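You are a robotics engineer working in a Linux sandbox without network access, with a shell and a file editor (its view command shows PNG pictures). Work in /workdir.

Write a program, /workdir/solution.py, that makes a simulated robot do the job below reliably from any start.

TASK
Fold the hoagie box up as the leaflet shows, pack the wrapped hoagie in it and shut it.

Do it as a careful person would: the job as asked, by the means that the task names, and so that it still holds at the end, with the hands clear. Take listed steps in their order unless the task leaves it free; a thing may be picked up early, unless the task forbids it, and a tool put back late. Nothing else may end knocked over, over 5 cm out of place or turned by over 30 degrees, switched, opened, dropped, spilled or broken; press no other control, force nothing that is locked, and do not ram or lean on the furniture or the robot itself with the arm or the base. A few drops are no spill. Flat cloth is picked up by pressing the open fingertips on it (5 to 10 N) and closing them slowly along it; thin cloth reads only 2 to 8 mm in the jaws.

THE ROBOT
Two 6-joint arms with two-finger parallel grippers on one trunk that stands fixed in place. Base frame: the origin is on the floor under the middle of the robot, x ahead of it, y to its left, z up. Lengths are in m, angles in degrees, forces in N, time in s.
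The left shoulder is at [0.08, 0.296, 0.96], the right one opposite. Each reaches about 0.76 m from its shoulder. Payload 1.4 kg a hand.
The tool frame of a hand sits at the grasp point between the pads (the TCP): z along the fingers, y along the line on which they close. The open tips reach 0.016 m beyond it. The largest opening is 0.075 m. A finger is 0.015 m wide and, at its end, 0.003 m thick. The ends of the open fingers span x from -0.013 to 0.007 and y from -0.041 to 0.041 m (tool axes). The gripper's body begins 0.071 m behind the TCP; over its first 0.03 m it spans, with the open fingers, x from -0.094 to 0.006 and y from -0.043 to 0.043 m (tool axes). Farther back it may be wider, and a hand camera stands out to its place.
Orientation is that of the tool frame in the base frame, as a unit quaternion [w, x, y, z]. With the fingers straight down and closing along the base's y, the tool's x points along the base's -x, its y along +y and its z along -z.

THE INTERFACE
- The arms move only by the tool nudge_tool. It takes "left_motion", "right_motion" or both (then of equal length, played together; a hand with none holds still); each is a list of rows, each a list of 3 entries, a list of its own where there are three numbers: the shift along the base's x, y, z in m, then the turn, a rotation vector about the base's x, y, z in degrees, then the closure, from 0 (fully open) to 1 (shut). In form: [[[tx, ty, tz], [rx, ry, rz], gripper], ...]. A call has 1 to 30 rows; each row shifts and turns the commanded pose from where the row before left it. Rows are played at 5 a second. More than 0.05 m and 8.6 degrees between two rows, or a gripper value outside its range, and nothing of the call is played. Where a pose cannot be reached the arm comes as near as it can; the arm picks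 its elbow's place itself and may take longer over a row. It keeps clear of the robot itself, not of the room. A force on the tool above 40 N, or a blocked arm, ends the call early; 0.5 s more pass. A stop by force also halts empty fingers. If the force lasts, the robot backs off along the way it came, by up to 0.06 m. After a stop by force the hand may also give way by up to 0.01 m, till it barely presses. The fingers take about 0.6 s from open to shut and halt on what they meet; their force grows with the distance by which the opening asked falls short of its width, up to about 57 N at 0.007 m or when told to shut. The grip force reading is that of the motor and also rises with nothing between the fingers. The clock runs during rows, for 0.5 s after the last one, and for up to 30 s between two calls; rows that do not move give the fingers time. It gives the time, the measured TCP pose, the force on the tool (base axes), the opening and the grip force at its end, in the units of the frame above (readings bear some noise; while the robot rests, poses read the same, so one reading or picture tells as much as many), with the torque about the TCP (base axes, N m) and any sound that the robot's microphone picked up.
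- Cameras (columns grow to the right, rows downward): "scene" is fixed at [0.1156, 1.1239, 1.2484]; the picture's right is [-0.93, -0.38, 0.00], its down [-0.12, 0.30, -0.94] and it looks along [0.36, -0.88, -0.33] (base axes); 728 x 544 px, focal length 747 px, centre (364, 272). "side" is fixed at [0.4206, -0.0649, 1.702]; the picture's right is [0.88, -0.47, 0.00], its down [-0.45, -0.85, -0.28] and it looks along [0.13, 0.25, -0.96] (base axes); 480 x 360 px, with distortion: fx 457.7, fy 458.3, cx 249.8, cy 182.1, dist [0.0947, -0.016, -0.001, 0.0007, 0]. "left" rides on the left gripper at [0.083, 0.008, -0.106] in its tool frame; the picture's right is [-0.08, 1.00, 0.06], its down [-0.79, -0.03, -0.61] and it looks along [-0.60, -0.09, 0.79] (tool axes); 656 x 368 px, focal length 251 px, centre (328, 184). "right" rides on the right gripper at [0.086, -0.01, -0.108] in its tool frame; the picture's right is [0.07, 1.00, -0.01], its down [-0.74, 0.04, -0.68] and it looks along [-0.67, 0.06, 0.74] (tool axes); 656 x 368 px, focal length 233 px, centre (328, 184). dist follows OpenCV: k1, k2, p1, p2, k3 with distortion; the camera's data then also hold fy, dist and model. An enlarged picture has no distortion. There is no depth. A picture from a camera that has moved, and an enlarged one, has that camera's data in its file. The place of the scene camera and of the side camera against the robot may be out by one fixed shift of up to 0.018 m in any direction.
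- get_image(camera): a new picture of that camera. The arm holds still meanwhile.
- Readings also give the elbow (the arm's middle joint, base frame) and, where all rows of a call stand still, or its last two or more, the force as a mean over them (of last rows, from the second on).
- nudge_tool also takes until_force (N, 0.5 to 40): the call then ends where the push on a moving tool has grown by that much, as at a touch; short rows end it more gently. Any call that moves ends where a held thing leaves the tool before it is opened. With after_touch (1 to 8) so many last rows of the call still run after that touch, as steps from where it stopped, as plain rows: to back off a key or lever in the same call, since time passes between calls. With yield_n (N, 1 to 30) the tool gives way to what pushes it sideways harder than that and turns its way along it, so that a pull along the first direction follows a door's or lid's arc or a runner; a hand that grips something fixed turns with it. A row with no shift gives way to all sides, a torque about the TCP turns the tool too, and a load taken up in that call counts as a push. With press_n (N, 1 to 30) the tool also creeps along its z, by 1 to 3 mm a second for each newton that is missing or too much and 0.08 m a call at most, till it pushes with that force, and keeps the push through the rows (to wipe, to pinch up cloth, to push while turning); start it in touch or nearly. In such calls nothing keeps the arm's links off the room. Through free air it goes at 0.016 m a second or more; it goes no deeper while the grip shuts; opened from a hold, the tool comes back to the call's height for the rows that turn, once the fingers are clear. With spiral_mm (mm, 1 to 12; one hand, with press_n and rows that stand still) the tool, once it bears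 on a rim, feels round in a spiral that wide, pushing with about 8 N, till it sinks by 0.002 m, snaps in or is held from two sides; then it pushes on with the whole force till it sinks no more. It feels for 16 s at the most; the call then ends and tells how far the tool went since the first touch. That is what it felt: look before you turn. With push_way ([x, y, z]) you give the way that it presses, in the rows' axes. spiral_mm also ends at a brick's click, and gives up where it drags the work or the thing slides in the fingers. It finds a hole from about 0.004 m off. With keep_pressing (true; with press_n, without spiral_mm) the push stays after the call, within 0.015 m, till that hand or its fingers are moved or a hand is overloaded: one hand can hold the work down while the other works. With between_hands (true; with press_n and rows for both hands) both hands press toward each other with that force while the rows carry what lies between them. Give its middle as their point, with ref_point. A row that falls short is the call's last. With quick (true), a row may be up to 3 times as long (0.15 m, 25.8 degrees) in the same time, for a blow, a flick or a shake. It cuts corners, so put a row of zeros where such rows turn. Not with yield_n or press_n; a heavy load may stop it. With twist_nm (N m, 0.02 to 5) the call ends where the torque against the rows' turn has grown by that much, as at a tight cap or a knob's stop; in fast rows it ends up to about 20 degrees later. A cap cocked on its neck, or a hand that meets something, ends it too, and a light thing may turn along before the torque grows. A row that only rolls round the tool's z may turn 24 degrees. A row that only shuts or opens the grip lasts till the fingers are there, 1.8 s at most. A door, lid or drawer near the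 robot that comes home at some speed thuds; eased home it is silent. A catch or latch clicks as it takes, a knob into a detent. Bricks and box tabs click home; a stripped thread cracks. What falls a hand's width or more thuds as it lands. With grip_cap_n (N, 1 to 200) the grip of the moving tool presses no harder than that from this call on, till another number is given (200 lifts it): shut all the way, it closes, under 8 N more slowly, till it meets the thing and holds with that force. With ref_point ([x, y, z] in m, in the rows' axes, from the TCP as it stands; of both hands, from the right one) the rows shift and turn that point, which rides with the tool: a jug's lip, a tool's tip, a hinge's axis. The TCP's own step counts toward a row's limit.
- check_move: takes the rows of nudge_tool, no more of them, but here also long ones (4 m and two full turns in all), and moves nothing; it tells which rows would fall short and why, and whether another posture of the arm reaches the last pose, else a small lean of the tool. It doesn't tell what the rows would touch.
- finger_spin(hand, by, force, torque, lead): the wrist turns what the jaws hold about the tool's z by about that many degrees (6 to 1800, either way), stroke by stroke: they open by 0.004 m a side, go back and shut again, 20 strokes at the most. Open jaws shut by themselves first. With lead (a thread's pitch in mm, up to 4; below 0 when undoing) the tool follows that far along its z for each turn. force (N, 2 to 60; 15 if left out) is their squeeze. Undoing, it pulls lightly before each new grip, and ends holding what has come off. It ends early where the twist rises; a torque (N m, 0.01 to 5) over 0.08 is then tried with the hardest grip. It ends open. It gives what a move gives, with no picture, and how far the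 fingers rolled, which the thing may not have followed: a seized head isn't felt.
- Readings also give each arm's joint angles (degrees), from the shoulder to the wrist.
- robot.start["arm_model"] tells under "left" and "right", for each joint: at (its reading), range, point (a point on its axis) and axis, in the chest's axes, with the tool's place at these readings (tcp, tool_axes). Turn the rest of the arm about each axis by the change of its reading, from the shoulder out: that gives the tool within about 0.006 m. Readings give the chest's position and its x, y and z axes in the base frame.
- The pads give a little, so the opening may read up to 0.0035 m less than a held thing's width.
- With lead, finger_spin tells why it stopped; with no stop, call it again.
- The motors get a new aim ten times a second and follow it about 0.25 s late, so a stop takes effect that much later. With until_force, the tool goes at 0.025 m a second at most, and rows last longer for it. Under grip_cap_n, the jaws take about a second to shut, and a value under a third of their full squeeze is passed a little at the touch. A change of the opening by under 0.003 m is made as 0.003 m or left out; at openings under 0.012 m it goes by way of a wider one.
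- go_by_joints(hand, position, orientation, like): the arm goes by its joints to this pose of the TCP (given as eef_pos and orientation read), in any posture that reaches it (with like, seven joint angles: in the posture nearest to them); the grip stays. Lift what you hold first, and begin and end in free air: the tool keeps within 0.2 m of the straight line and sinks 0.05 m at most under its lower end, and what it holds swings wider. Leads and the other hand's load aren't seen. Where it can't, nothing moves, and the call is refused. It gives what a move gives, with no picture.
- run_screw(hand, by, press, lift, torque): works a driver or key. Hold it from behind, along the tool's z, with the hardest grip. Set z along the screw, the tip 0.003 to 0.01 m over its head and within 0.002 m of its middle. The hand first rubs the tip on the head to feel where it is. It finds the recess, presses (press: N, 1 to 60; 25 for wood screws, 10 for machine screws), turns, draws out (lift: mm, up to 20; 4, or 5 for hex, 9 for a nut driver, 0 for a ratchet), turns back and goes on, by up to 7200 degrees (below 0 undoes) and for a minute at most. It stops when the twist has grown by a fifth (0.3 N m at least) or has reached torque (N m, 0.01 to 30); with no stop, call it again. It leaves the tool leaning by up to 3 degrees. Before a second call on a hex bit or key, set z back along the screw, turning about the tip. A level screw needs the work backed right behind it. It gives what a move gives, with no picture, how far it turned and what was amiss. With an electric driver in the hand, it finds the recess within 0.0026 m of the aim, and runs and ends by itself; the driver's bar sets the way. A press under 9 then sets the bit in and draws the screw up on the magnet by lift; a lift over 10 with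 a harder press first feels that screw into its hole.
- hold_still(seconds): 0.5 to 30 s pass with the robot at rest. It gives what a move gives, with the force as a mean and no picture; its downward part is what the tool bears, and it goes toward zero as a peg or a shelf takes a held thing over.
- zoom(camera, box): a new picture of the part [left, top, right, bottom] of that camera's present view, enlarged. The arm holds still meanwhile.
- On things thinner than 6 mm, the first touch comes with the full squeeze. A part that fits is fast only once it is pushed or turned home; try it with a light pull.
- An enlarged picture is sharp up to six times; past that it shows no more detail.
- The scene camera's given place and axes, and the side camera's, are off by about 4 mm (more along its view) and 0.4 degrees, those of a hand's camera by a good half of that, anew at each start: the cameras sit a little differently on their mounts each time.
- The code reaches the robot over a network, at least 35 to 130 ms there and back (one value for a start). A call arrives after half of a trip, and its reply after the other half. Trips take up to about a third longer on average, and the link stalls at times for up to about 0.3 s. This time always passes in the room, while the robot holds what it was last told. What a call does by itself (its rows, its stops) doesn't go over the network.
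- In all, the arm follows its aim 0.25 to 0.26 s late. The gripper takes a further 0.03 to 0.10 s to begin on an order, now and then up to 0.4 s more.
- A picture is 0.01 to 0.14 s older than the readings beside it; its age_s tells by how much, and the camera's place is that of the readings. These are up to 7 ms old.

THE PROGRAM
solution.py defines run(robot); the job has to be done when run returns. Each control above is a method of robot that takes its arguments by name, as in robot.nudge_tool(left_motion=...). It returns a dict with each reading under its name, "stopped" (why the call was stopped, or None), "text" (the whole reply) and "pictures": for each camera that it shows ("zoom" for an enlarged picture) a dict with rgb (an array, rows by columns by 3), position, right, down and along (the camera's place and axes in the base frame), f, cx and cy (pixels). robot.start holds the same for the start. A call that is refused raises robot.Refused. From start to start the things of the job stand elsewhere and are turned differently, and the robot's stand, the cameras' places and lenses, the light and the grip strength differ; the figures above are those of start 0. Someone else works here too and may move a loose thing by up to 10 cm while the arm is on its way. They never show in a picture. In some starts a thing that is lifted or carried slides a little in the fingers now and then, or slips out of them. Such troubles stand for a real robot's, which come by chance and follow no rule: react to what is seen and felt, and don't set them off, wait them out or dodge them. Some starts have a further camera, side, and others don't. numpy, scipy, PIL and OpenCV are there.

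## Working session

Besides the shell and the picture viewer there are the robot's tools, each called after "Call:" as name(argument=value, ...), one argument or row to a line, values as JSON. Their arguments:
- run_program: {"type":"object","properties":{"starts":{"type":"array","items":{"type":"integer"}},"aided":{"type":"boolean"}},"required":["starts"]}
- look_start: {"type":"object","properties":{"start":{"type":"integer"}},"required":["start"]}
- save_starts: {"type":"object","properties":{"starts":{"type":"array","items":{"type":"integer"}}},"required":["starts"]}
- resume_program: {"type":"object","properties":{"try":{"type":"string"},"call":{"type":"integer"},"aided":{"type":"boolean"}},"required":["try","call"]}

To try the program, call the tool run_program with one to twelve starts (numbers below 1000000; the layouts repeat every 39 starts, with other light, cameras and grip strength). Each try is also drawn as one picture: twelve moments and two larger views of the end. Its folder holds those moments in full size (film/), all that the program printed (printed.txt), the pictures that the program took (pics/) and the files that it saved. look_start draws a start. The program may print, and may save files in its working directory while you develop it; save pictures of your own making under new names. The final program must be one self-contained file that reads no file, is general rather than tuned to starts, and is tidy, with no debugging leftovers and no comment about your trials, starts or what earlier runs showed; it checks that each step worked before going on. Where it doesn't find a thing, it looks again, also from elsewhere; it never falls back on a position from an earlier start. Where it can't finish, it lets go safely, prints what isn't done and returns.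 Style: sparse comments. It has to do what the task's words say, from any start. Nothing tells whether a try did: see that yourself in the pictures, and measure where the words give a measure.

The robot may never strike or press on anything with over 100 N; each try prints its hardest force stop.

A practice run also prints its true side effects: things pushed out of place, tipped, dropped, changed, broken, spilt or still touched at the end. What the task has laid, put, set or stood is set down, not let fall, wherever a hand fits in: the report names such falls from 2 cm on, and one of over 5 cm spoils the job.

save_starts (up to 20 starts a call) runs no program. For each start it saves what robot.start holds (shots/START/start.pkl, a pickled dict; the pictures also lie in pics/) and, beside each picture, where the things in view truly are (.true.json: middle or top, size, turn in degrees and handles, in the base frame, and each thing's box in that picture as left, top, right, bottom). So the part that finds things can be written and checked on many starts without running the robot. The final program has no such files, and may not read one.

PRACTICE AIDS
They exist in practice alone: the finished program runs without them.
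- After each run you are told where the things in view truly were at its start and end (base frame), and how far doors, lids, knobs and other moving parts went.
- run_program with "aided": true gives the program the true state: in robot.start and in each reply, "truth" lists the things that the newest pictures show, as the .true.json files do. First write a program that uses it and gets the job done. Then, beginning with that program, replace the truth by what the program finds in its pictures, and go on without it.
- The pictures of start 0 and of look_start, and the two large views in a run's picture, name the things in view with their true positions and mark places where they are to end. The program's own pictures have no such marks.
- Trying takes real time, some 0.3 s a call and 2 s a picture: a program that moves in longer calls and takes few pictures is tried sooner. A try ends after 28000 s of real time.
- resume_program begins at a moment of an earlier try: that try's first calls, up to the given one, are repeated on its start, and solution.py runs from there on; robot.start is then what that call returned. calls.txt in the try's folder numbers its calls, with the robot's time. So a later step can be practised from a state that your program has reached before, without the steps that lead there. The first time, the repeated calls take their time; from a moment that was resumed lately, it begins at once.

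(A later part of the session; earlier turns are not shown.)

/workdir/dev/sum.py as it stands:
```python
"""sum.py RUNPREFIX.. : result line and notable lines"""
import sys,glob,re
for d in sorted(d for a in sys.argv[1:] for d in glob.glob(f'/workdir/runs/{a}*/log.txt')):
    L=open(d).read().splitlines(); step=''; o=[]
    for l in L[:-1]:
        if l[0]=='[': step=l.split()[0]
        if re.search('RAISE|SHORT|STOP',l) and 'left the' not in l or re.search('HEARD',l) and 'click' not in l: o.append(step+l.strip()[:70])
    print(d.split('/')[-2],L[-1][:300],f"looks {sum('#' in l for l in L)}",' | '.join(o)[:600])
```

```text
truly, at the start (base frame, m): hoagie box middle [0.378, 0.136, 0.747], turned -104.0 degrees; wrapped hoagie middle [0.544, -0.124, 0.768], turned -41.0 degrees; hoagie box inside top [0.382, 0.135, 0.749], turned -104.0 degrees; hoagie box front wall middle [0.298, 0.156, 0.747], turned to -0.0 degrees (shut 90.0, open 0.0); hoagie box left front ear middle [0.331, 0.287, 0.747], turned to -0.0 degrees (shut 90.0, open 0.0); hoagie box left outer wall middle [0.413, 0.279, 0.747], turned to -0.0 degrees (shut 90.0, open 0.0); hoagie box left wall top middle [0.421, 0.311, 0.747], turned to 0.0 degrees (shut 90.0, open 0.0); hoagie box back wall middle [0.459, 0.116, 0.747], turned to -0.0 degrees (shut 90.0, open 0.0); hoagie box left back ear middle [0.49, 0.248, 0.747], turned to 0.0 degrees (shut 90.0, open 0.0); hoagie box left inner wall middle [0.429, 0.344, 0.747], turned to 0.0 degrees (shut 90.0, open 0.0); hoagie box right front ear middle [0.267, 0.024, 0.747], turned to -0.0 degrees (shut 90.0, open 0.0); hoagie box right outer wall middle [0.343, -0.006, 0.747], turned to 0.0 degrees (shut 90.0, open 0.0); hoagie box lid middle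 [0.538, 0.097, 0.747], turned to -0.0 degrees (shut 90.0, open 0.0); hoagie box left lid wing middle [0.568, 0.22, 0.747], turned to 0.0 degrees (shut 90.0, open 0.0); hoagie box right back ear middle [0.425, -0.015, 0.747], turned to 0.0 degrees (shut 90.0, open 0.0); hoagie box right wall top middle [0.335, -0.039, 0.747], turned to 0.0 degrees (shut 90.0, open 0.0)
truly, at the end (base frame, m): hoagie box middle [0.337, 0.091, 0.747], turned -84.0 degrees; wrapped hoagie middle [0.626, -0.184, 0.768], turned 8.0 degrees; hoagie box inside top [0.341, 0.091, 0.749], turned -84.0 degrees; hoagie box left lid wing middle [0.388, 0.224, 0.858], turned to 1.7 degrees (shut 90.0, open 0.0); hoagie box right lid wing middle [0.414, -0.029, 0.858], turned to -0.1 degrees (shut 90.0, open 0.0); hoagie box right inner wall middle [0.36, -0.122, 0.749], turned to 0.6 degrees (shut 90.0, open 0.0); hoagie box left wall top middle [0.326, 0.203, 0.809], turned to 80.3 degrees (shut 90.0, open 0.0); hoagie box right wall top middle [0.356, -0.088, 0.748], turned to 0.4 degrees (shut 90.0, open 0.0); hoagie box right back ear middle [0.378, -0.019, 0.776], turned to 87.4 degrees (shut 90.0, open 0.0); hoagie box right front ear middle [0.319, -0.027, 0.777], turned to 81.2 degrees (shut 90.0, open 0.0); hoagie box right outer wall middle [0.353, -0.055, 0.748], turned to 0.6 degrees (shut 90.0, open 0.0); hoagie box tuck flap middle [0.42, 0.1, 0.933], turned to -0.0 degrees (shut 90.0, open 0.0); hoagie box left back ear middle [0.355, 0.206, 0.776], turned to 89.5 degrees (shut 90.0, open 0.0); hoagie box left outer wall middle [0.325, 0.206, 0.778], turned to 89.6 degrees (shut 90.0, open 0.0); hoagie box left inner wall middle [0.326, 0.199, 0.779], turned to 98.9 degrees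 (shut 90.0, open 0.0); hoagie box lid middle [0.401, 0.098, 0.858], turned to -14.3 degrees (shut 90.0, open 0.0)
truly, parts that move: hoagie box front wall turns from 90 (shut) to 0 (open) degrees: -0 at the start, -6.2 to 107.7 on the way, 89.2 at the end; hoagie box left front ear turns from 90 (shut) to 0 (open) degrees: -0 at the start, -0 to 153.4 on the way, 89.5 at the end; hoagie box left outer wall turns from 90 (shut) to 0 (open) degrees: -0 at the start, -6.4 to 90.3 on the way, 89.6 at the end; hoagie box left wall top turns from 90 (shut) to 0 (open) degrees: 0 at the start, 0 to 81 on the way, 80.3 at the end; hoagie box back wall turns from 90 (shut) to 0 (open) degrees: -0 at the start, -0.6 to 160.9 on the way, 90.5 at the end; hoagie box left back ear turns from 90 (shut) to 0 (open) degrees: 0 at the start, -77.7 to 146.8 on the way, 89.5 at the end; hoagie box left inner wall turns from 90 (shut) to 0 (open) degrees: 0 at the start, 0 to 104.8 on the way, 98.9 at the end; hoagie box right front ear turns from 90 (shut) to 0 (open) degrees: -0 at the start, -0 to 144.2 on the way, 81.2 at the end

start 184: the program ran to its end; ended at 729 s after 597 calls; force stops 1, the hardest at 40 N; side effects: none; picture: runs/100_start184/film.png
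truly, at the start (base frame, m): hoagie box middle [0.434, 0.094, 0.75], turned -89.0 degrees; wrapped hoagie middle [0.617, -0.135, 0.771], turned 13.0 degrees; hoagie box inside top [0.438, 0.094, 0.752], turned -89.0 degrees; hoagie box front wall middle [0.351, 0.092, 0.75], turned to -0.0 degrees (shut 90.0, open 0.0); hoagie box left front ear middle [0.35, 0.228, 0.75], turned to -0.0 degrees (shut 90.0, open 0.0); hoagie box left outer wall middle [0.432, 0.24, 0.75], turned to -0.0 degrees (shut 90.0, open 0.0); hoagie box left wall top middle [0.431, 0.274, 0.75], turned to 0.0 degrees (shut 90.0, open 0.0); hoagie box right front ear middle [0.355, -0.043, 0.75], turned to -0.0 degrees (shut 90.0, open 0.0); hoagie box left inner wall middle [0.43, 0.307, 0.75], turned to 0.0 degrees (shut 90.0, open 0.0); hoagie box back wall middle [0.517, 0.095, 0.75], turned to -0.0 degrees (shut 90.0, open 0.0); hoagie box left back ear middle [0.513, 0.231, 0.75], turned to 0.0 degrees (shut 90.0, open 0.0); hoagie box right outer wall middle [0.437, -0.053, 0.75], turned to 0.0 degrees (shut 90.0, open 0.0); hoagie box right wall top middle [0.437, -0.086, 0.75], turned to 0.0 degrees (shut 90.0, open 0.0); hoagie box right back ear middle [0.518, -0.04, 0.75], turned to 0.0 degrees (shut 90.0, open 0.0); hoagie box right inner wall middle [0.438, -0.12, 0.75], turned to 0.0 degrees (shut 90.0, open 0.0); hoagie box lid middle [0.599, 0.097, 0.75], turned to -0.0 degrees (shut 90.0, open 0.0)
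truly, at the end (base frame, m): hoagie box middle [0.295, -0.154, 0.75], turned -5.0 degrees; wrapped hoagie middle [0.292, -0.148, 0.774], turned 170.0 degrees; hoagie box inside top [0.296, -0.15, 0.752], turned -5.0 degrees; hoagie box right lid wing middle [0.401, -0.139, 0.859], turned to 92.3 degrees (shut 90.0, open 0.0); hoagie box right wall top middle [0.408, -0.163, 0.812], turned to 80.1 degrees (shut 90.0, open 0.0); hoagie box right front ear middle [0.405, -0.192, 0.779], turned to 89.5 degrees (shut 90.0, open 0.0); hoagie box right inner wall middle [0.404, -0.163, 0.782], turned to 99.1 degrees (shut 90.0, open 0.0); hoagie box right outer wall middle [0.411, -0.163, 0.781], turned to 89.6 degrees (shut 90.0, open 0.0); hoagie box right back ear middle [0.41, -0.134, 0.779], turned to 89.5 degrees (shut 90.0, open 0.0); hoagie box tuck flap middle [0.297, -0.135, 0.929], turned to 46.2 degrees (shut 90.0, open 0.0); hoagie box front wall middle [0.291, -0.206, 0.78], turned to 90.6 degrees (shut 90.0, open 0.0); hoagie box lid middle [0.299, -0.108, 0.862], turned to 5.2 degrees (shut 90.0, open 0.0); hoagie box back wall middle [0.3, -0.102, 0.781], turned to 91.2 degrees (shut 90.0, open 0.0); hoagie box left lid wing middle [0.196, -0.122, 0.859], turned to 97.5 degrees (shut 90.0, open 0.0); hoagie box left wall top middle [0.183, -0.144, 0.812], turned to 80.9 degrees (shut 90.0, open 0.0); hoagie box left front ear middle [0.181, -0.173, 0.779], turned to 89.5 degrees (shut 90.0, open 0.0)
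truly, parts that move: hoagie box front wall turns from 90 (shut) to 0 (open) degrees: -0 at the start, -7.1 to 107.7 on the way, 90.6 at the end; hoagie box left front ear turns from 90 (shut) to 0 (open) degrees: -0 at the start, -0 to 149.1 on the way, 89.5 at the end; hoagie box left outer wall turns from 90 (shut) to 0 (open) degrees: -0 at the start, -6.1 to 90.4 on the way, 89.6 at the end; hoagie box left wall top turns from 90 (shut) to 0 (open) degrees: 0 at the start, -1.2 to 98.1 on the way, 80.9 at the end; hoagie box right front ear turns from 90 (shut) to 0 (open) degrees: -0 at the start, -0 to 150.7 on the way, 89.5 at the end; hoagie box left inner wall turns from 90 (shut) to 0 (open) degrees: 0 at the start, 0 to 108.9 on the way, 98.3 at the end; hoagie box back wall turns from 90 (shut) to 0 (open) degrees: -0 at the start, -0.6 to 160.5 on the way, 91.2 at the end; hoagie box left back ear turns from 90 (shut) to 0 (open) degrees: 0 at the start, -76.7 to 141.6 on the way, 89.5 at the end

start 187: the program ran to its end; ended at 785 s after 608 calls; force stops 0; side effects: none; picture: runs/100_start187/film.png
truly, at the start (base frame, m): hoagie box middle [0.375, 0.257, 0.739], turned -104.0 degrees; wrapped hoagie middle [0.568, 0.033, 0.76], turned 15.0 degrees; hoagie box inside top [0.379, 0.256, 0.741], turned -104.0 degrees; hoagie box front wall middle [0.295, 0.277, 0.739], turned to -0.0 degrees (shut 90.0, open 0.0); hoagie box left front ear middle [0.328, 0.408, 0.739], turned to -0.0 degrees (shut 90.0, open 0.0); hoagie box right front ear middle [0.264, 0.145, 0.739], turned to -0.0 degrees (shut 90.0, open 0.0); hoagie box left outer wall middle [0.41, 0.399, 0.739], turned to -0.0 degrees (shut 90.0, open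 0.0); hoagie box right outer wall middle [0.34, 0.115, 0.739], turned to 0.0 degrees (shut 90.0, open 0.0); hoagie box back wall middle [0.456, 0.237, 0.739], turned to -0.0 degrees (shut 90.0, open 0.0); hoagie box left wall top middle [0.418, 0.432, 0.739], turned to 0.0 degrees (shut 90.0, open 0.0); hoagie box right wall top middle [0.332, 0.082, 0.739], turned to 0.0 degrees (shut 90.0, open 0.0); hoagie box left back ear middle [0.486, 0.369, 0.739], turned to 0.0 degrees (shut 90.0, open 0.0); hoagie box left inner wall middle [0.426, 0.464, 0.739], turned to 0.0 degrees (shut 90.0, open 0.0); hoagie box right back ear middle [0.422, 0.106, 0.739], turned to 0.0 degrees (shut 90.0, open 0.0); hoagie box right inner wall middle [0.324, 0.049, 0.739], turned to 0.0 degrees (shut 90.0, open 0.0); hoagie box lid middle [0.535, 0.218, 0.739], turned to -0.0 degrees (shut 90.0, open 0.0)
truly, at the end (base frame, m): hoagie box middle [0.394, -0.002, 0.739], turned -85.0 degrees; wrapped hoagie middle [0.398, -0.003, 0.763], turned 93.0 degrees; hoagie box inside top [0.398, -0.002, 0.741], turned -85.0 degrees; hoagie box right wall top middle [0.404, -0.114, 0.801], turned to 81.6 degrees (shut 90.0, open 0.0); hoagie box left wall top middle [0.384, 0.11, 0.801], turned to 80.3 degrees (shut 90.0, open 0.0); hoagie box right outer wall middle [0.404, -0.118, 0.77], turned to 89.6 degrees (shut 90.0, open 0.0); hoagie box right front ear middle [0.374, -0.117, 0.769], turned to 89.5 degrees (shut 90.0, open 0.0); hoagie box left outer wall middle [0.384, 0.114, 0.77], turned to 89.6 degrees (shut 90.0, open 0.0); hoagie box right inner wall middle [0.403, -0.11, 0.771], turned to 97.7 degrees (shut 90.0, open 0.0); hoagie box right lid wing middle [0.404, -0.103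, 0.776], turned to 96.9 degrees (shut 90.0, open 0.0); hoagie box left inner wall middle [0.385, 0.107, 0.772], turned to 99.0 degrees (shut 90.0, open 0.0); hoagie box left lid wing middle [0.387, 0.099, 0.776], turned to 98.5 degrees (shut 90.0, open 0.0); hoagie box right back ear middle [0.433, -0.112, 0.768], turned to 89.5 degrees (shut 90.0, open 0.0); hoagie box left back ear middle [0.413, 0.113, 0.768], turned to 89.5 degrees (shut 90.0, open 0.0); hoagie box lid middle [0.394, -0.002, 0.798], turned to 91.5 degrees (shut 90.0, open 0.0); hoagie box front wall middle [0.341, -0.007, 0.77], turned to 89.3 degrees (shut 90.0, open 0.0)
truly, parts that move: hoagie box front wall turns from 90 (shut) to 0 (open) degrees: -0 at the start, -7.7 to 108.1 on the way, 89.3 at the end; hoagie box left front ear turns from 90 (shut) to 0 (open) degrees: -0 at the start, -0 to 149.7 on the way, 89.5 at the end; hoagie box right front ear turns from 90 (shut) to 0 (open) degrees: -0 at the start, -0 to 149.1 on the way, 89.5 at the end; hoagie box left outer wall turns from 90 (shut) to 0 (open) degrees: -0 at the start, -4.5 to 90.4 on the way, 89.6 at the end; hoagie box right outer wall turns from 90 (shut) to 0 (open) degrees: 0 at the start, -3.7 to 90 on the way, 89.6 at the end; hoagie box back wall turns from 90 (shut) to 0 (open) degrees: -0 at the start, -0.5 to 160.2 on the way, 91.1 at the end; hoagie box left wall top turns from 90 (shut) to 0 (open) degrees: 0 at the start, -1.5 to 86.1 on the way, 80.3 at the end; hoagie box right wall top turns from 90 (shut) to 0 (open) degrees: 0 at the start, -1.7 to 97.1 on the way, 81.6 at the end

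start 188: the program ran to its end; ended at 934 s after 737 calls; force stops 0; side effects: box hoagie broken; wrapped hoagie was let fall 3 cm into its place; picture: runs/100_start188/film.png
truly, at the start (base frame, m): hoagie box middle [0.395, 0.12, 0.741], turned -100.0 degrees; wrapped hoagie middle [0.595, -0.178, 0.762], turned -37.0 degrees; hoagie box inside top [0.399, 0.119, 0.743], turned -100.0 degrees; hoagie box left front ear middle [0.338, 0.268, 0.741], turned to -0.0 degrees (shut 90.0, open 0.0); hoagie box front wall middle [0.314, 0.134, 0.741], turned to -0.0 degrees (shut 90.0, open 0.0); hoagie box left outer wall middle [0.421, 0.264, 0.741], turned to -0.0 degrees (shut 90.0, open 0.0); hoagie box left wall top middle [0.426, 0.298, 0.741], turned to 0.0 degrees (shut 90.0, open 0.0); hoagie box left inner wall middle [0.432, 0.33, 0.741], turned to 0.0 degrees (shut 90.0, open 0.0); hoagie box left back ear middle [0.499, 0.239, 0.741], turned to 0.0 degrees (shut 90.0, open 0.0); hoagie box back wall middle [0.477, 0.106, 0.741], turned to -0.0 degrees (shut 90.0, open 0.0); hoagie box right front ear middle [0.291, 0.001, 0.741], turned to -0.0 degrees (shut 90.0, open 0.0); hoagie box right outer wall middle [0.37, -0.024, 0.741], turned to 0.0 degrees (shut 90.0, open 0.0); hoagie box left lid wing middle [0.579, 0.216, 0.741], turned to 0.0 degrees (shut 90.0, open 0.0); hoagie box lid middle [0.557, 0.092, 0.741], turned to -0.0 degrees (shut 90.0, open 0.0); hoagie box right back ear middle [0.452, -0.027, 0.741], turned to 0.0 degrees (shut 90.0, open 0.0); hoagie box right wall top middle [0.364, -0.058, 0.741], turned to 0.0 degrees (shut 90.0, open 0.0)
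truly, at the end (base frame, m): hoagie box middle [0.407, 0.037, 0.741], turned -86.0 degrees; wrapped hoagie middle [0.412, 0.024, 0.765], turned 95.0 degrees; hoagie box inside top [0.411, 0.037, 0.743], turned -86.0 degrees; hoagie box right wall top middle [0.414, -0.076, 0.803], turned to 81.1 degrees (shut 90.0, open 0.0); hoagie box left wall top middle [0.4, 0.149, 0.803], turned to 80.3 degrees (shut 90.0, open 0.0); hoagie box right outer wall middle [0.414, -0.079, 0.772], turned to 89.6 degrees (shut 90.0, open 0.0); hoagie box right front ear middle [0.384, -0.078, 0.77], turned to 89.5 degrees (shut 90.0, open 0.0); hoagie box right inner wall middle [0.414, -0.072, 0.773], turned to 98.1 degrees (shut 90.0, open 0.0); hoagie box right lid wing middle [0.415, -0.068, 0.777], turned to 89.0 degrees (shut 90.0, open 0.0); hoagie box left outer wall middle [0.399, 0.152, 0.772], turned to 89.6 degrees (shut 90.0, open 0.0); hoagie box left front ear middle [0.37, 0.147, 0.77], turned to 89.5 degrees (shut 90.0, open 0.0); hoagie box left inner wall middle [0.4, 0.145, 0.773], turned to 98.9 degrees (shut 90.0, open 0.0); hoagie box right back ear middle [0.443, -0.074, 0.77], turned to 89.5 degrees (shut 90.0, open 0.0); hoagie box left lid wing middle [0.402, 0.138, 0.778], turned to 98.3 degrees (shut 90.0, open 0.0); hoagie box left back ear middle [0.428, 0.151, 0.77], turned to 89.5 degrees (shut 90.0, open 0.0); hoagie box lid middle [0.407, 0.037, 0.8], turned to 91.5 degrees (shut 90.0, open 0.0)
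truly, parts that move: hoagie box left front ear turns from 90 (shut) to 0 (open) degrees: -0 at the start, -0 to 150.4 on the way, 89.5 at the end; hoagie box front wall turns from 90 (shut) to 0 (open) degrees: -0 at the start, -6.8 to 107.4 on the way, 89.3 at the end; hoagie box left outer wall turns from 90 (shut) to 0 (open) degrees: -0 at the start, -6 to 90.3 on the way, 89.6 at the end; hoagie box left wall top turns from 90 (shut) to 0 (open) degrees: 0 at the start, -0.9 to 88.3 on the way, 80.3 at the end; hoagie box left inner wall turns from 90 (shut) to 0 (open) degrees: 0 at the start, 0 to 109.1 on the way, 98.9 at the end; hoagie box left back ear turns from 90 (shut) to 0 (open) degrees: 0 at the start, -75.6 to 139.7 on the way, 89.5 at the end; hoagie box back wall turns from 90 (shut) to 0 (open) degrees: -0 at the start, -0.5 to 160.2 on the way, 91.1 at the end; hoagie box right front ear turns from 90 (shut) to 0 (open) degrees: -0 at the start, -0 to 153.1 on the way, 89.5 at the end

start 189: the program ran to its end; ended at 820 s after 623 calls; force stops 0; side effects: none; picture: runs/100_start189/film.png
truly, at the start (base frame, m): hoagie box middle [0.361, 0.151, 0.749], turned -100.0 degrees; wrapped hoagie middle [0.555, -0.097, 0.77], turned -27.0 degrees; hoagie box inside top [0.365, 0.15, 0.75], turned -100.0 degrees; hoagie box front wall middle [0.28, 0.165, 0.749], turned to -0.0 degrees (shut 90.0, open 0.0); hoagie box left outer wall middle [0.386, 0.295, 0.749], turned to -0.0 degrees (shut 90.0, open 0.0); hoagie box left front ear middle [0.304, 0.298, 0.749], turned to -0.0 degrees (shut 90.0, open 0.0); hoagie box back wall middle [0.443, 0.137, 0.749], turned to -0.0 degrees (shut 90.0, open 0.0);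 hoagie box left wall top middle [0.392, 0.329, 0.749], turned to 0.0 degrees (shut 90.0, open 0.0); hoagie box left back ear middle [0.465, 0.271, 0.749], turned to 0.0 degrees (shut 90.0, open 0.0); hoagie box left inner wall middle [0.397, 0.362, 0.749], turned to 0.0 degrees (shut 90.0, open 0.0); hoagie box right front ear middle [0.258, 0.031, 0.749], turned to -0.0 degrees (shut 90.0, open 0.0); hoagie box right outer wall middle [0.336, 0.007, 0.749], turned to 0.0 degrees (shut 90.0, open 0.0); hoagie box lid middle [0.523, 0.123, 0.749], turned to -0.0 degrees (shut 90.0, open 0.0); hoagie box left lid wing middle [0.545, 0.248, 0.749], turned to 0.0 degrees (shut 90.0, open 0.0); hoagie box right back ear middle [0.419, 0.004, 0.749], turned to 0.0 degrees (shut 90.0, open 0.0); hoagie box right wall top middle [0.33, -0.027, 0.749], turned to 0.0 degrees (shut 90.0, open 0.0)
truly, at the end (base frame, m): hoagie box middle [0.382, 0.004, 0.749], turned -90.0 degrees; wrapped hoagie middle [0.381, 0.01, 0.773], turned 87.0 degrees; hoagie box inside top [0.386, 0.004, 0.75], turned -90.0 degrees; hoagie box right wall top middle [0.383, -0.109, 0.811], turned to 80.5 degrees (shut 90.0, open 0.0); hoagie box left wall top middle [0.381, 0.117, 0.811], turned to 80.2 degrees (shut 90.0, open 0.0); hoagie box right outer wall middle [0.383, -0.112, 0.78], turned to 89.6 degrees (shut 90.0, open 0.0); hoagie box right front ear middle [0.353, -0.109, 0.778], turned to 89.5 degrees (shut 90.0, open 0.0); hoagie box right inner wall middle [0.383, -0.105, 0.781], turned to 98.7 degrees (shut 90.0, open 0.0); hoagie box right lid wing middle [0.384, -0.099, 0.785], turned to 95.3 degrees (shut 90.0, open 0.0); hoagie box left outer wall middle [0.381, 0.12, 0.78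], turned to 89.6 degrees (shut 90.0, open 0.0); hoagie box left front ear middle [0.351, 0.116, 0.778], turned to 89.5 degrees (shut 90.0, open 0.0); hoagie box left inner wall middle [0.381, 0.113, 0.781], turned to 99.1 degrees (shut 90.0, open 0.0); hoagie box left lid wing middle [0.383, 0.106, 0.785], turned to 95.3 degrees (shut 90.0, open 0.0); hoagie box right back ear middle [0.412, -0.109, 0.778], turned to 89.5 degrees (shut 90.0, open 0.0); hoagie box left back ear middle [0.41, 0.117, 0.778], turned to 89.5 degrees (shut 90.0, open 0.0); hoagie box lid middle [0.382, 0.004, 0.808], turned to 91.5 degrees (shut 90.0, open 0.0)
truly, parts that move: hoagie box front wall turns from 90 (shut) to 0 (open) degrees: -0 at the start, -6.1 to 107.1 on the way, 89.3 at the end; hoagie box left outer wall turns from 90 (shut) to 0 (open) degrees: -0 at the start, -7.2 to 90.2 on the way, 89.6 at the end; hoagie box left front ear turns from 90 (shut) to 0 (open) degrees: -0 at the start, -0 to 150.6 on the way, 89.5 at the end; hoagie box back wall turns from 90 (shut) to 0 (open) degrees: -0 at the start, -0.5 to 160.6 on the way, 91.1 at the end; hoagie box left wall top turns from 90 (shut) to 0 (open) degrees: 0 at the start, -1.1 to 97.9 on the way, 80.2 at the end; hoagie box left back ear turns from 90 (shut) to 0 (open) degrees: 0 at the start, -77 to 145.4 on the way, 89.5 at the end; hoagie box left inner wall turns from 90 (shut) to 0 (open) degrees: 0 at the start, 0 to 108.5 on the way, 99.1 at the end; hoagie box right front ear turns from 90 (shut) to 0 (open) degrees: -0 at the start, -0 to 152.4 on the way, 89.5 at the end

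start 190: the program ran to its end; ended at 1347 s after 1431 calls; force stops 0; side effects: box hoagie broken; picture: runs/100_start190/film.png
truly, at the start (base frame, m): hoagie box middle [0.405, 0.213, 0.749], turned -111.0 degrees; wrapped hoagie middle [0.611, -0.11, 0.77], turned -11.0 degrees; hoagie box inside top [0.409, 0.212, 0.75], turned -111.0 degrees; hoagie box front wall middle [0.328, 0.243, 0.749], turned to -0.0 degrees (shut 90.0, open 0.0); hoagie box left front ear middle [0.377, 0.369, 0.749], turned to -0.0 degrees (shut 90.0, open 0.0); hoagie box right front ear middle [0.28, 0.116, 0.749], turned to -0.0 degrees (shut 90.0, open 0.0); hoagie box left outer wall middle [0.458, 0.35, 0.749], turned to -0.0 degrees (shut 90.0, open 0.0); hoagie box right outer wall middle [0.353, 0.076, 0.749], turned to 0.0 degrees (shut 90.0, open 0.0); hoagie box back wall middle [0.483, 0.183, 0.749], turned to -0.0 degrees (shut 90.0, open 0.0); hoagie box left wall top middle [0.47, 0.382, 0.749], turned to 0.0 degrees (shut 90.0, open 0.0); hoagie box right wall top middle [0.341, 0.045, 0.749], turned to 0.0 degrees (shut 90.0, open 0.0); hoagie box left inner wall middle [0.482, 0.413, 0.749], turned to 0.0 degrees (shut 90.0, open 0.0); hoagie box left back ear middle [0.53, 0.31, 0.749], turned to 0.0 degrees (shut 90.0, open 0.0); hoagie box right back ear middle [0.433, 0.058, 0.749], turned to 0.0 degrees (shut 90.0, open 0.0); hoagie box right inner wall middle [0.329, 0.014, 0.749], turned to 0.0 degrees (shut 90.0, open 0.0); hoagie box lid middle [0.559, 0.154, 0.749], turned to -0.0 degrees (shut 90.0, open 0.0)
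truly, at the end (base frame, m): hoagie box middle [0.385, 0.006, 0.749], turned -85.0 degrees; wrapped hoagie middle [0.409, -0.286, 0.766], turned 100.0 degrees; hoagie box inside top [0.389, 0.006, 0.75], turned -85.0 degrees; hoagie box left lid wing middle [0.441, 0.138, 0.859], turned to 1.7 degrees (shut 90.0, open 0.0); hoagie box left wall top middle [0.375, 0.118, 0.81], turned to 80.5 degrees (shut 90.0, open 0.0); hoagie box left outer wall middle [0.375, 0.122, 0.779], turned to 89.6 degrees (shut 90.0, open 0.0); hoagie box left front ear middle [0.345, 0.116, 0.778], turned to 89.5 degrees (shut 90.0, open 0.0); hoagie box left inner wall middle [0.375, 0.115, 0.781], turned to 98.7 degrees (shut 90.0, open 0.0); hoagie box left back ear middle [0.405, 0.121, 0.778], turned to 89.5 degrees (shut 90.0, open 0.0); hoagie box right wall top middle [0.395, -0.106, 0.81], turned to 80.0 degrees (shut 90.0, open 0.0); hoagie box right lid wing middle [0.463, -0.114, 0.859], turned to 0.0 degrees (shut 90.0, open 0.0); hoagie box right front ear middle [0.365, -0.109, 0.778], turned to 89.5 degrees (shut 90.0, open 0.0); hoagie box right outer wall middle [0.395, -0.109, 0.779], turned to 89.6 degrees (shut 90.0, open 0.0); hoagie box right inner wall middle [0.394, -0.102, 0.781], turned to 99.2 degrees (shut 90.0, open 0.0); hoagie box lid middle [0.453, 0.012, 0.859], turned to -15.3 degrees (shut 90.0, open 0.0); hoagie box right back ear middle [0.424, -0.103, 0.778], turned to 89.5 degrees (shut 90.0, open 0.0)
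truly, parts that move: hoagie box front wall turns from 90 (shut) to 0 (open) degrees: -0 at the start, -6.9 to 107.4 on the way, 89 at the end; hoagie box left front ear turns from 90 (shut) to 0 (open) degrees: -0 at the start, -0 to 149.6 on the way, 89.5 at the end; hoagie box right front ear turns from 90 (shut) to 0 (open) degrees: -0 at the start, -0 to 150.2 on the way, 89.5 at the end; hoagie box left outer wall turns from 90 (shut) to 0 (open) degrees: -0 at the start, -5.9 to 90.4 on the way, 89.6 at the end; hoagie box right outer wall turns from 90 (shut) to 0 (open) degrees: 0 at the start, -4.6 to 90.4 on the way, 89.6 at the end; hoagie box back wall turns from 90 (shut) to 0 (open) degrees: -0 at the start, -1.1 to 160.7 on the way, 88.9 at the end; hoagie box left wall top turns from 90 (shut) to 0 (open) degrees: 0 at the start, -0.9 to 85.7 on the way, 80.5 at the end; hoagie box right wall top turns from 90 (shut) to 0 (open) degrees: 0 at the start, -2.8 to 97.9 on the way, 80 at the end

start 192: the program ran to its end; ended at 756 s after 575 calls; force stops 0; side effects: none; picture: runs/100_start192/film.png
truly, at the start (base frame, m): hoagie box middle [0.405, 0.178, 0.738], turned -107.0 degrees; wrapped hoagie middle [0.609, -0.048, 0.759], turned 33.0 degrees; hoagie box inside top [0.409, 0.177, 0.739], turned -107.0 degrees; hoagie box front wall middle [0.326, 0.202, 0.738], turned to -0.0 degrees (shut 90.0, open 0.0); hoagie box left front ear middle [0.367, 0.331, 0.738], turned to -0.0 degrees (shut 90.0, open 0.0); hoagie box left outer wall middle [0.448, 0.318, 0.738], turned to -0.0 degrees (shut 90.0, open 0.0); hoagie box left wall top middle [0.458, 0.35, 0.738], turned to 0.0 degrees (shut 90.0, open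 0.0); hoagie box right front ear middle [0.288, 0.072, 0.738], turned to -0.0 degrees (shut 90.0, open 0.0); hoagie box left inner wall middle [0.467, 0.382, 0.738], turned to 0.0 degrees (shut 90.0, open 0.0); hoagie box back wall middle [0.485, 0.154, 0.738], turned to -0.0 degrees (shut 90.0, open 0.0); hoagie box left back ear middle [0.523, 0.284, 0.738], turned to 0.0 degrees (shut 90.0, open 0.0); hoagie box right outer wall middle [0.363, 0.037, 0.738], turned to 0.0 degrees (shut 90.0, open 0.0); hoagie box right wall top middle [0.353, 0.005, 0.738], turned to 0.0 degrees (shut 90.0, open 0.0); hoagie box right back ear middle [0.444, 0.024, 0.738], turned to 0.0 degrees (shut 90.0, open 0.0); hoagie box right inner wall middle [0.344, -0.027, 0.738], turned to 0.0 degrees (shut 90.0, open 0.0); hoagie box lid middle [0.563, 0.13, 0.738], turned to -0.0 degrees (shut 90.0, open 0.0)
truly, at the end (base frame, m): hoagie box middle [0.387, 0.003, 0.738], turned -91.0 degrees; wrapped hoagie middle [0.389, 0.009, 0.762], turned 86.0 degrees; hoagie box inside top [0.391, 0.003, 0.739], turned -91.0 degrees; hoagie box right wall top middle [0.385, -0.11, 0.8], turned to 80.7 degrees (shut 90.0, open 0.0); hoagie box left wall top middle [0.388, 0.116, 0.8], turned to 80.3 degrees (shut 90.0, open 0.0); hoagie box right outer wall middle [0.385, -0.113, 0.769], turned to 89.6 degrees (shut 90.0, open 0.0); hoagie box right front ear middle [0.355, -0.109, 0.767], turned to 89.5 degrees (shut 90.0, open 0.0); hoagie box left outer wall middle [0.388, 0.119, 0.769], turned to 89.6 degrees (shut 90.0, open 0.0); hoagie box right inner wall middle [0.385, -0.106, 0.77], turned to 98.6 degrees (shut 90.0, open 0.0); hoagie box left front ear middle [0.358, 0.116,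 0.767], turned to 89.5 degrees (shut 90.0, open 0.0); hoagie box right lid wing middle [0.387, -0.1, 0.774], turned to 93.9 degrees (shut 90.0, open 0.0); hoagie box left inner wall middle [0.388, 0.112, 0.77], turned to 99.0 degrees (shut 90.0, open 0.0); hoagie box left lid wing middle [0.389, 0.104, 0.775], turned to 97.8 degrees (shut 90.0, open 0.0); hoagie box right back ear middle [0.414, -0.11, 0.767], turned to 89.5 degrees (shut 90.0, open 0.0); hoagie box left back ear middle [0.417, 0.115, 0.767], turned to 89.5 degrees (shut 90.0, open 0.0); hoagie box lid middle [0.387, 0.003, 0.797], turned to 91.5 degrees (shut 90.0, open 0.0)
truly, parts that move: hoagie box front wall turns from 90 (shut) to 0 (open) degrees: -0 at the start, -7.3 to 107.8 on the way, 89.3 at the end; hoagie box left front ear turns from 90 (shut) to 0 (open) degrees: -0 at the start, -0 to 145.9 on the way, 89.5 at the end; hoagie box left outer wall turns from 90 (shut) to 0 (open) degrees: -0 at the start, -7.1 to 90.3 on the way, 89.6 at the end; hoagie box left wall top turns from 90 (shut) to 0 (open) degrees: 0 at the start, -1.9 to 97.9 on the way, 80.3 at the end; hoagie box right front ear turns from 90 (shut) to 0 (open) degrees: -0 at the start, -0 to 150.5 on the way, 89.5 at the end; hoagie box left inner wall turns from 90 (shut) to 0 (open) degrees: 0 at the start, 0 to 109.9 on the way, 99 at the end; hoagie box back wall turns from 90 (shut) to 0 (open) degrees: -0 at the start, -0.4 to 160.4 on the way, 91.1 at the end; hoagie box left back ear turns from 90 (shut) to 0 (open) degrees: 0 at the start, -76.3 to 145.6 on the way, 89.5 at the end

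start 193: the program ran to its end; ended at 730 s after 537 calls; force stops 0; side effects: none; picture: runs/100_start193/film.png
truly, at the start (base frame, m): hoagie box middle [0.402, 0.176, 0.746], turned -111.0 degrees; wrapped hoagie middle [0.574, -0.094, 0.767], turned 4.0 degrees; hoagie box inside top [0.406, 0.175, 0.747], turned -111.0 degrees; hoagie box front wall middle [0.325, 0.206, 0.746], turned to -0.0 degrees (shut 90.0, open 0.0); hoagie box left front ear middle [0.374, 0.332, 0.746], turned to -0.0 degrees (shut 90.0, open 0.0); hoagie box left outer wall middle [0.455, 0.313, 0.746], turned to -0.0 degrees (shut 90.0, open 0.0); hoagie box back wall middle [0.479, 0.146, 0.746], turned to -0.0 degrees (shut 90.0, open 0.0); hoagie box left wall top middle [0.467, 0.344, 0.746], turned to 0.0 degrees (shut 90.0, open 0.0); hoagie box right front ear middle [0.277, 0.079, 0.746], turned to -0.0 degrees (shut 90.0, open 0.0); hoagie box left back ear middle [0.527, 0.273, 0.746], turned to 0.0 degrees (shut 90.0, open 0.0); hoagie box left inner wall middle [0.479, 0.375, 0.746], turned to 0.0 degrees (shut 90.0, open 0.0); hoagie box right outer wall middle [0.349, 0.039, 0.746], turned to 0.0 degrees (shut 90.0, open 0.0); hoagie box right back ear middle [0.429, 0.02, 0.746], turned to 0.0 degrees (shut 90.0, open 0.0); hoagie box right wall top middle [0.337, 0.008, 0.746], turned to 0.0 degrees (shut 90.0, open 0.0); hoagie box lid middle [0.555, 0.117, 0.746], turned to -0.0 degrees (shut 90.0, open 0.0); hoagie box left lid wing middle [0.601, 0.235, 0.746], turned to 0.0 degrees (shut 90.0, open 0.0)
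truly, at the end (base frame, m): hoagie box middle [0.384, 0.003, 0.746], turned -91.0 degrees; wrapped hoagie middle [0.385, 0.006, 0.77], turned 87.0 degrees; hoagie box inside top [0.388, 0.003, 0.747], turned -91.0 degrees; hoagie box right wall top middle [0.382, -0.11, 0.808], turned to 80.0 degrees (shut 90.0, open 0.0); hoagie box left wall top middle [0.386, 0.116, 0.808], turned to 80.5 degrees (shut 90.0, open 0.0); hoagie box right outer wall middle [0.382, -0.113, 0.777], turned to 89.6 degrees (shut 90.0, open 0.0); hoagie box right front ear middle [0.353, -0.109, 0.775], turned to 89.5 degrees (shut 90.0, open 0.0); hoagie box left outer wall middle [0.386, 0.119, 0.777], turned to 89.6 degrees (shut 90.0, open 0.0); hoagie box right inner wall middle [0.382, -0.106, 0.778], turned to 99.2 degrees (shut 90.0, open 0.0); hoagie box right lid wing middle [0.384, -0.1, 0.782], turned to 93.8 degrees (shut 90.0, open 0.0); hoagie box left front ear middle [0.356, 0.116, 0.775], turned to 89.5 degrees (shut 90.0, open 0.0); hoagie box left inner wall middle [0.386, 0.112, 0.778], turned to 98.8 degrees (shut 90.0, open 0.0); hoagie box left lid wing middle [0.387, 0.104, 0.783], turned to 98.9 degrees (shut 90.0, open 0.0); hoagie box right back ear middle [0.411, -0.11, 0.775], turned to 89.5 degrees (shut 90.0, open 0.0); hoagie box left back ear middle [0.415, 0.115, 0.775], turned to 89.5 degrees (shut 90.0, open 0.0); hoagie box lid middle [0.385, 0.003, 0.805], turned to 91.5 degrees (shut 90.0, open 0.0)
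truly, parts that move: hoagie box front wall turns from 90 (shut) to 0 (open) degrees: -0 at the start, -7.4 to 108 on the way, 89.3 at the end; hoagie box left front ear turns from 90 (shut) to 0 (open) degrees: -0 at the start, -0 to 145.1 on the way, 89.5 at the end; hoagie box left outer wall turns from 90 (shut) to 0 (open) degrees: -0 at the start, -4.6 to 90.3 on the way, 89.6 at the end; hoagie box back wall turns from 90 (shut) to 0 (open) degrees: -0 at the start, -0.5 to 160.3 on the way, 91.1 at the end; hoagie box left wall top turns from 90 (shut) to 0 (open) degrees: 0 at the start, -1.4 to 97.9 on the way, 80.5 at the end; hoagie box right front ear turns from 90 (shut) to 0 (open) degrees: -0 at the start, -0 to 150.4 on the way, 89.5 at the end; hoagie box left back ear turns from 90 (shut) to 0 (open) degrees: 0 at the start, -76 to 144.4 on the way, 89.5 at the end; hoagie box left inner wall turns from 90 (shut) to 0 (open) degrees: 0 at the start, 0 to 110.1 on the way, 98.8 at the end
```

```bash
cd /workdir && python dev/sum.py 099 100; python dev/tk.py 099 100 | cut -c1-240
```

```text
099_start175 ALL DONE 744s looks 64 
100_start176 ALL DONE 746s looks 56 
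100_start180 FAILED [13] the box was lost from sight 750s looks 54 [13]HEARD bring_back:603 thud, thud | [13]RAISE bring_back:606 the box was lost from sight | [13]RAISE perform:897 the box was lost from sight | [13]RAISE perform:897 the box was lost from sight
100_start181 ALL DONE 763s looks 61 [3]STOP take_front:371 stopped in row 7 (right hand): the force on the to | [3]RAISE take_front:371 stopped in row 7 (right hand): the force on the t
100_start183 FAILED [9] the front wall could not be pinched 746s looks 62 [9]SHORT start_side_wall:479 right 7 (row 7: the arm would meet the robot | [9]SHORT start_side_wall:479 right 1 (row 1: the arm would meet the robot | [9]SHORT start_side_wall:495 right 6 (row 6: the arm would meet the robot | [9]SHORT start_side_wall:479 right  6 (row 6: the arm would meet the robo | [9]RAISE start_side_wall:480 the box was lost from sight | [9]RAISE take_front:368 the front wall could not be pinched | [9]RAISE take_front:368 the front wall could not be pinched
100_start184 FAILED [13] the box was lost from sight 729s looks 61 [13]STOP bring_back:603 stopped in row 19 (right hand): the force on the t | [13]RAISE bring_back:603 stopped in row 19 (right hand): the force on the  | [13]RAISE take_front:366 the box was lost from sight | [13]RAISE perform:897 the box was lost from sight
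100_start187 ALL DONE 785s looks 66 
100_start188 ALL DONE 934s looks 77 
100_start189 ALL DONE 820s looks 64 
100_start190 FAILED [10] the hoagie was not found 1347s looks 203 [10]RAISE seek_hoagie:80 the hoagie was not found | [10]RAISE seek_hoagie:80 the hoagie was not found | [10]RAISE seek_hoagie:80 the hoagie was not found
100_start192 ALL DONE 756s looks 60 
100_start193 ALL DONE 730s looks 54 
099_175 -4,48 a41/8 | 7,62 a40/5 | 26,71 a37/4 | 29,94 a33/2 | 32,94 a34/1 | 37,105 a34/1 b38/6 g49 | 48,116 a33/1 b33/4 g39 | 70,116 a29/1 b31/4 g36
100_176 -8,48 a46/5 | 5,70 a41/5 | 25,74 a39/4 | 28,97 a37/1 | 29,96 a37/2 | 33,108 a36/2 b36/5 g47 | 46,118 a36/3 b35/2 g41 | 66,123 a35/3 b34/2 g37
100_180 -11,46 a-35/-174 b149/-96 g0 | -11,46 a48/-138 b66/-131 g0
100_181 -8,49 a43/6 | 3,68 a40/5 | 26,73 a38/5 | 30,98 a34/3 | 31,97 a35/4 | 35,106 a33/2 b37/9 g51 | 48,116 a34/4 b31/2 g39 | 70,116 a30/2 b32/3 g38
100_184 
100_187 -9,49 a46/6 | 3,69 a44/4 | 24,74 a41/3 | 25,103 a40/2 | 26,100 a45/3 | 25,109 a47/3 b33/1 g51 | 45,116 a38/3 b32/1 g40 u-4 | 74,108 a27/3 b28/2 g36
100_188 -9,51 a46/6 | 5,70 a43/5 | 24,77 a41/4 | 27,99 a37/2 | 29,99 a39/2 | 28,108 a37/2 b29/3 g43 | 45,113 a37/4 b29/-0 g40 | 74,109 a28/2 b27/1 g35
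100_189 -8,48 a44/5 | 3,65 a42/4 | 25,74 a40/4 | 28,97 a36/2 | 29,97 a39/3 | 33,107 a37/2 b37/7 g51 | 47,116 a36/4 b33/1 g41 | 68,119 a32/2 b32/2 g36
100_192 -8,48 a47/4 | 2,71 a44/3 | 23,77 a43/2 | 25,99 a40/1 | 26,98 a42/2 | 26,107 a46/1 b34/3 g52 | 44,114 a37/2 b30/1 g39 | 75,107 a26/0 b30/4 g37
100_193 -8,50 a46/5 | 3,73 a43/4 | 23,76 a43/3 | 24,98 a41/2 | 26,98 a42/2 | 26,116 a43/3 b36/1 g46 | 46,116 a38/3 b34/1 g42 | 70,116 a32/1 b34/2 g38
```

```bash
cd /workdir; cat dev/hf.py | head -20; python dev/hf.py '099*' | cut -c1-330; python dev/hf.py '100*' | cut -c1-330
```

```text
"""hf.py GLOB..: opening / grip force / force z while the hoagie is handled"""
import sys,pickle,glob
for d in sorted(sum((glob.glob(f'/workdir/runs/{a}*') for a in sys.argv[1:]),[])):
    T=pickle.load(open(d+'/trace.pkl','rb')); o=''
    for i,(st,w,r,m,tb) in enumerate(T):
        if st in(1,10) and r['right_opening']<.062 and w.split(':')[0] in('take_hoagie','slide_hoagie','lift_in','pack'):
            o+=(' |' if w.startswith('take') else '')+f" {r['right_opening']*1000:.0f}/{r['right_gripper_force']:.0f}/{r['right_contact_force'][2]:.0f}"+'S'*bool(r['stopped'])
    print(d.split('/')[-1].replace('start',''),o)
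099_175  | 57/0/0 | 47/5/0 45/5/-1 45/4/-3 | 58/0/0 | 47/4/-1 44/6/-0S | 56/0/0 | 47/3/0 45/5/-1 45/5/-4 | 58/0/1 | 47/4/0 44/7/0S | 56/0/0 | 46/4/0 44/7/1S | 56/0/0 | 50/3/-0 45/5/-4 45/5/-4 45/4/-4 45/6/-4 45/5/-3 45/5/-2 45/4/-1 45/4/0 0/42/0
100_176  | 57/0/0 | 47/4/1 47/4/-0 47/4/-0 | 57/0/-0 | 47/5/1 47/4/-0 47/4/-4 | 56/0/0 | 48/7/0 45/6/-5 45/6/-4 45/7/-3 45/7/-3 45/6/-1 45/7/-3 45/7/-2 45/6/-1 0/37/0
100_180  | 57/0/1 | 49/2/0 44/8/-2 44/7/-0 | 57/0/1 | 47/5/0 46/6/0 46/5/-0 | 56/0/0 | 48/4/0 45/7/-3 45/8/-2 45/7/-3 45/7/-3 45/7/-1 45/7/-2 45/6/-1 0/41/0
100_181  | 56/0/1 | 48/6/-1 44/8/-1 44/7/-0 | 56/0/1 | 47/4/-0 44/6/-0 44/7/-2 | 57/0/-0 | 46/5/1 44/0/-1S | 56/0/-0 | 44/2/1 44/2/-0 44/2/-2S | 57/0/0 | 43/3/1S | 43/4/1 42/2/-5 42/3/-4 42/2/-3 42/3/-2 42/2/-2 42/3/3 43/4/-1 0/39/-1
100_183  | 57/0/0 | 49/2/1 44/2/1S | 57/0/-0 | 43/3/0S | 43/3/0 43/2/-0 43/2/-2
100_184  | 57/0/0 | 44/9/1 44/7/1S | 57/0/1 | 45/10/1 44/7/-0S | 57/0/0 | 47/5/1 44/7/2S | 56/0/1 | 48/6/0 45/5/-0S | 56/0/0 | 46/5/-0 45/5/-2 46/5/-0 | 56/0/1 | 48/4/-0 45/6/-4 45/6/-5 45/6/-3 45/6/-2 45/6/-3 45/6/-1 0/39/-0
100_187  | 56/0/1 | 46/6/-0 45/5/0S | 57/0/-1 | 44/10/2 44/7/2S | 56/0/1 | 45/6/0 44/5/-3 44/5/-2 | 55/0/-1 | 47/3/-1 45/4/-2 45/4/-3 | 56/0/-0 | 48/3/0 45/4/-2S | 56/0/0 | 47/3/-1 45/4/-4 45/4/-2 45/4/-2 45/4/-2 45/4/-2 45/4/1 45/5/4 0/41/1
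100_188  | 57/0/0 | 47/5/-0 45/3/-1S | 57/0/0 | 43/4/-1S | 43/4/1 43/3/-3 42/3/-1 | 56/0/0 | 46/2/1 43/3/-1S | 57/0/-0 | 44/10/-0 43/4/-0S | 57/0/0 | 43/4/-0S | 43/3/1 43/3/-3 43/3/-3 43/3/-3 43/3/-3 43/4/-2 42/0/-1 43/2/5 43/3/4 | 57/0/0 | 43/3/-2S | 43/3/0 43/2/-1 43/2/-2 | 57/0/0 | 44/4/1S | 44/3/2 43/2/-3 43/2/-3 43/0/1 43/0
100_189  | 56/0/-0 | 46/5/1 45/4/-0 45/5/0 | 57/0/0 | 49/3/0 44/7/-1S | 57/0/0 | 48/6/1 44/6/-1 44/7/-1 | 57/0/1 | 48/4/0 43/8/-4S | 57/0/0 | 50/11/0 44/10/-1S | 56/1/-0 | 49/3/2 45/5/-4 45/5/-4 45/5/-3 45/4/-2 45/4/-3 45/5/-2 45/4/-2 0/36/0
100_190  | 56/0/0 | 47/4/2 44/6/-0 44/7/-2 | 57/0/0 | 46/5/0 46/4/-0 50/24/-2 | 56/1/-0 | 48/6/-1 44/1/-2S | 56/0/0 | 45/3/1 43/4/0S | 56/0/-1 | 44/3/1S | 44/4/-1 44/2/-3 43/0/-2 43/0/5 43/0/11 | 57/0/-2 | 44/3/-0S | 44/2/1 43/0/-1 43/0/-2 43/0/0 43/0/0 43/0/0 43/0/1 | 56/0/-0 | 44/2/1S | 44/3/3S | 44/2/1 44/3/0 44/1/-1 | 56/0/1
100_192  | 55/0/0 | 49/11/1 44/6/0S | 57/0/0 | 47/4/0 44/7/-1S | 56/0/1 | 48/4/1 46/4/1 45/5/-1S | 56/0/0 | 46/7/1 45/4/-1 46/4/-4 | 56/0/-0 | 50/3/-0 45/6/-3 45/6/-3 45/6/-3 45/6/-1 45/6/-1 45/6/-2 45/6/-2 0/40/-2
100_193  | 57/0/3 | 48/13/0 46/5/-1 46/4/-1 | 57/0/0 | 49/2/-0 44/6/-1 44/7/-4 | 54/4/2 | 48/4/-1 45/6/-4 45/6/-2 45/6/-3 45/6/-2 45/6/-1 45/6/-2 0/40/-0
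```

```bash
cd /workdir && python - <<'E'
import pickle
for run in ('100_start183','100_start190'):
    T=pickle.load(open(f'runs/{run}/trace.pkl','rb')); last=None; n=0
    for st,w,r,m,tb in T:
        for t in r.get('truth',[]):
            if 'wrapped' in t['name'] or 'hoagie box' not in t['name']:
                k={a:b for a,b in t.items() if a not in ('centre','yaw','tilt','foot_top_z','box')}
                if k!=last and n<5: print(run,st,r['t'],t); last=k; n+=1
T=pickle.load(open('runs/100_start183/trace.pkl','rb'))
for st,w,r,m,tb in T:
    if st==1 and r['right_opening']<.06: print(w,r['t'],r['right_opening'],r['right_gripper_force'],r['stopped'],[ (k,v) for k,v in r.items() if not any(a in k for a in ('eef','orient','force','moment','opening','joint','elbow','chest','truth','stopped')) and k!='t'])
E
python dev/hf.py '093*' | cut -c1-200
```

```text
100_start183 0 8.2 {'name': 'wrapped hoagie', 'centre': [0.544, -0.124, 0.768], 'size': [0.18, 0.055, 0.045], 'yaw': -41.0, 'tilt': 0, 'foot_top_z': [0.746, 0.791]}
100_start190 0 8.1 {'name': 'wrapped hoagie', 'centre': [0.611, -0.11, 0.77], 'size': [0.18, 0.055, 0.045], 'yaw': -11.0, 'tilt': 0, 'foot_top_z': [0.747, 0.792]}
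take_hoagie:111 42.3 0.057 0.0 None []
take_hoagie:111 43.3 0.049 2.5 None []
slide_hoagie:129 45.8 0.0443 2.5 stopped in row 1 (right hand): the held thing left the tool; the commanded pose is now the measured one []
take_hoagie:111 55.6 0.057 0.1 None []
take_hoagie:111 57.2 0.0429 2.8 stopped in row 1 (right hand): the held thing left the tool; the commanded pose is now the measured one []
take_hoagie:111 57.9 0.0429 3.0 None []
slide_hoagie:129 61.6 0.0429 2.3 None []
slide_hoagie:129 62.4 0.0429 2.0 None []
clear_the_way:140 67.8 0.0 45.7 None []
093_79  | 49/2/1 44/6/0 44/6/2 | 47/5/0 44/6/-2 44/6/-2 | 49/2/-1 44/7/-4 44/6/-3 44/6/-3 44/7/-1 44/7/-2 44/5/-2 0/41/-1
093_81  | 48/10/2 44/5/0 44/6/1 | 50/12/-0 46/4/0 46/4/-4 | 50/13/-0 45/5/-4 45/5/-3 45/4/-1 45/4/-1 | 49/3/1 40/10/-3 12/0/0S | 46/2/1 41/7/-4 41/6/-3 41/6/-3 41/6/-3 41/7/-2 41/7/-2 41/7/-2 41/7/-0 
093_83  | 47/4/0 44/6/-0 44/6/-3 | 48/6/0 44/6/-2 44/6/-3 44/7/-3 44/6/-3 44/6/-1 44/7/-2 44/6/-2 0/37/0
093_84  | 48/3/0 45/4/-0 45/5/-3 | 47/4/0 44/7/-3 44/7/-2 44/7/-3 44/7/-2 44/7/-2 44/7/-3 44/6/-1 0/36/-1
093_85  | 49/2/0 44/6/-1 44/6/-3 | 47/5/-0 44/6/-1 44/6/-2 | 49/3/1 44/6/-5 44/6/-4 44/7/-3 44/6/-4 44/6/-2 44/6/-2 44/7/-2 0/39/1
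093_87  | 47/4/1 44/7/2 44/7/-2 | 47/4/2 47/4/0 43/9/0 | 49/4/-0 46/4/-4 46/4/-4 46/4/2 46/4/1 | 50/10/-1 45/5/-4 45/5/-4 45/5/-1 45/5/-2 45/5/-2 45/5/-2 45/4/-2 0/41/0
093_88  | 47/5/-0 44/9/1 43/9/1 | 49/3/1 44/7/-5 44/6/-5 | 47/6/0 46/4/-3 46/4/-3 46/4/-2 46/4/-2 46/4/-1 46/5/1 0/37/-1
093_89  | 48/7/2 43/8/-0 43/9/-0 | 48/3/2 45/6/1 45/6/-1 | 47/4/2 47/4/-5 47/3/-4 47/3/-3 | 50/11/0 45/6/-3 45/6/-2 45/6/-3 45/6/-3 45/6/-2 45/6/-2 0/42/-0
093_91  | 49/2/1 41/21/0 41/8/0 | 44/4/2 44/4/0 44/4/-3 | 45/13/1 40/9/-3 40/8/-3 40/8/-3 40/9/-3 40/9/-2 40/8/-1 40/9/6 40/8/4 0/44/1
093_92  | 47/10/0 45/5/-0 45/5/-1 | 45/7/-0 45/5/-4 45/5/-4 | 48/7/2 44/6/-4 44/6/-3 44/6/-3 44/6/-2 44/6/-2 44/6/-2 44/6/-1 0/40/-0
093_94  | 47/5/0 44/7/-2 44/6/-2 | 48/3/0 45/5/0 45/6/-2 | 48/5/-0 44/8/-4 44/8/-3 44/8/-3 44/8/-3 44/8/-1 44/8/-2 43/8/3 44/9/2 0/36/-0
093_95  | 48/4/-0 45/6/1 45/7/-2 | 47/5/0 47/4/-1 47/3/-4 | 49/13/0 47/4/-4 47/4/-3 47/4/-2 47/4/-1 47/4/-1 47/4/-2 47/4/-1 48/4/0 0/40/-0
```

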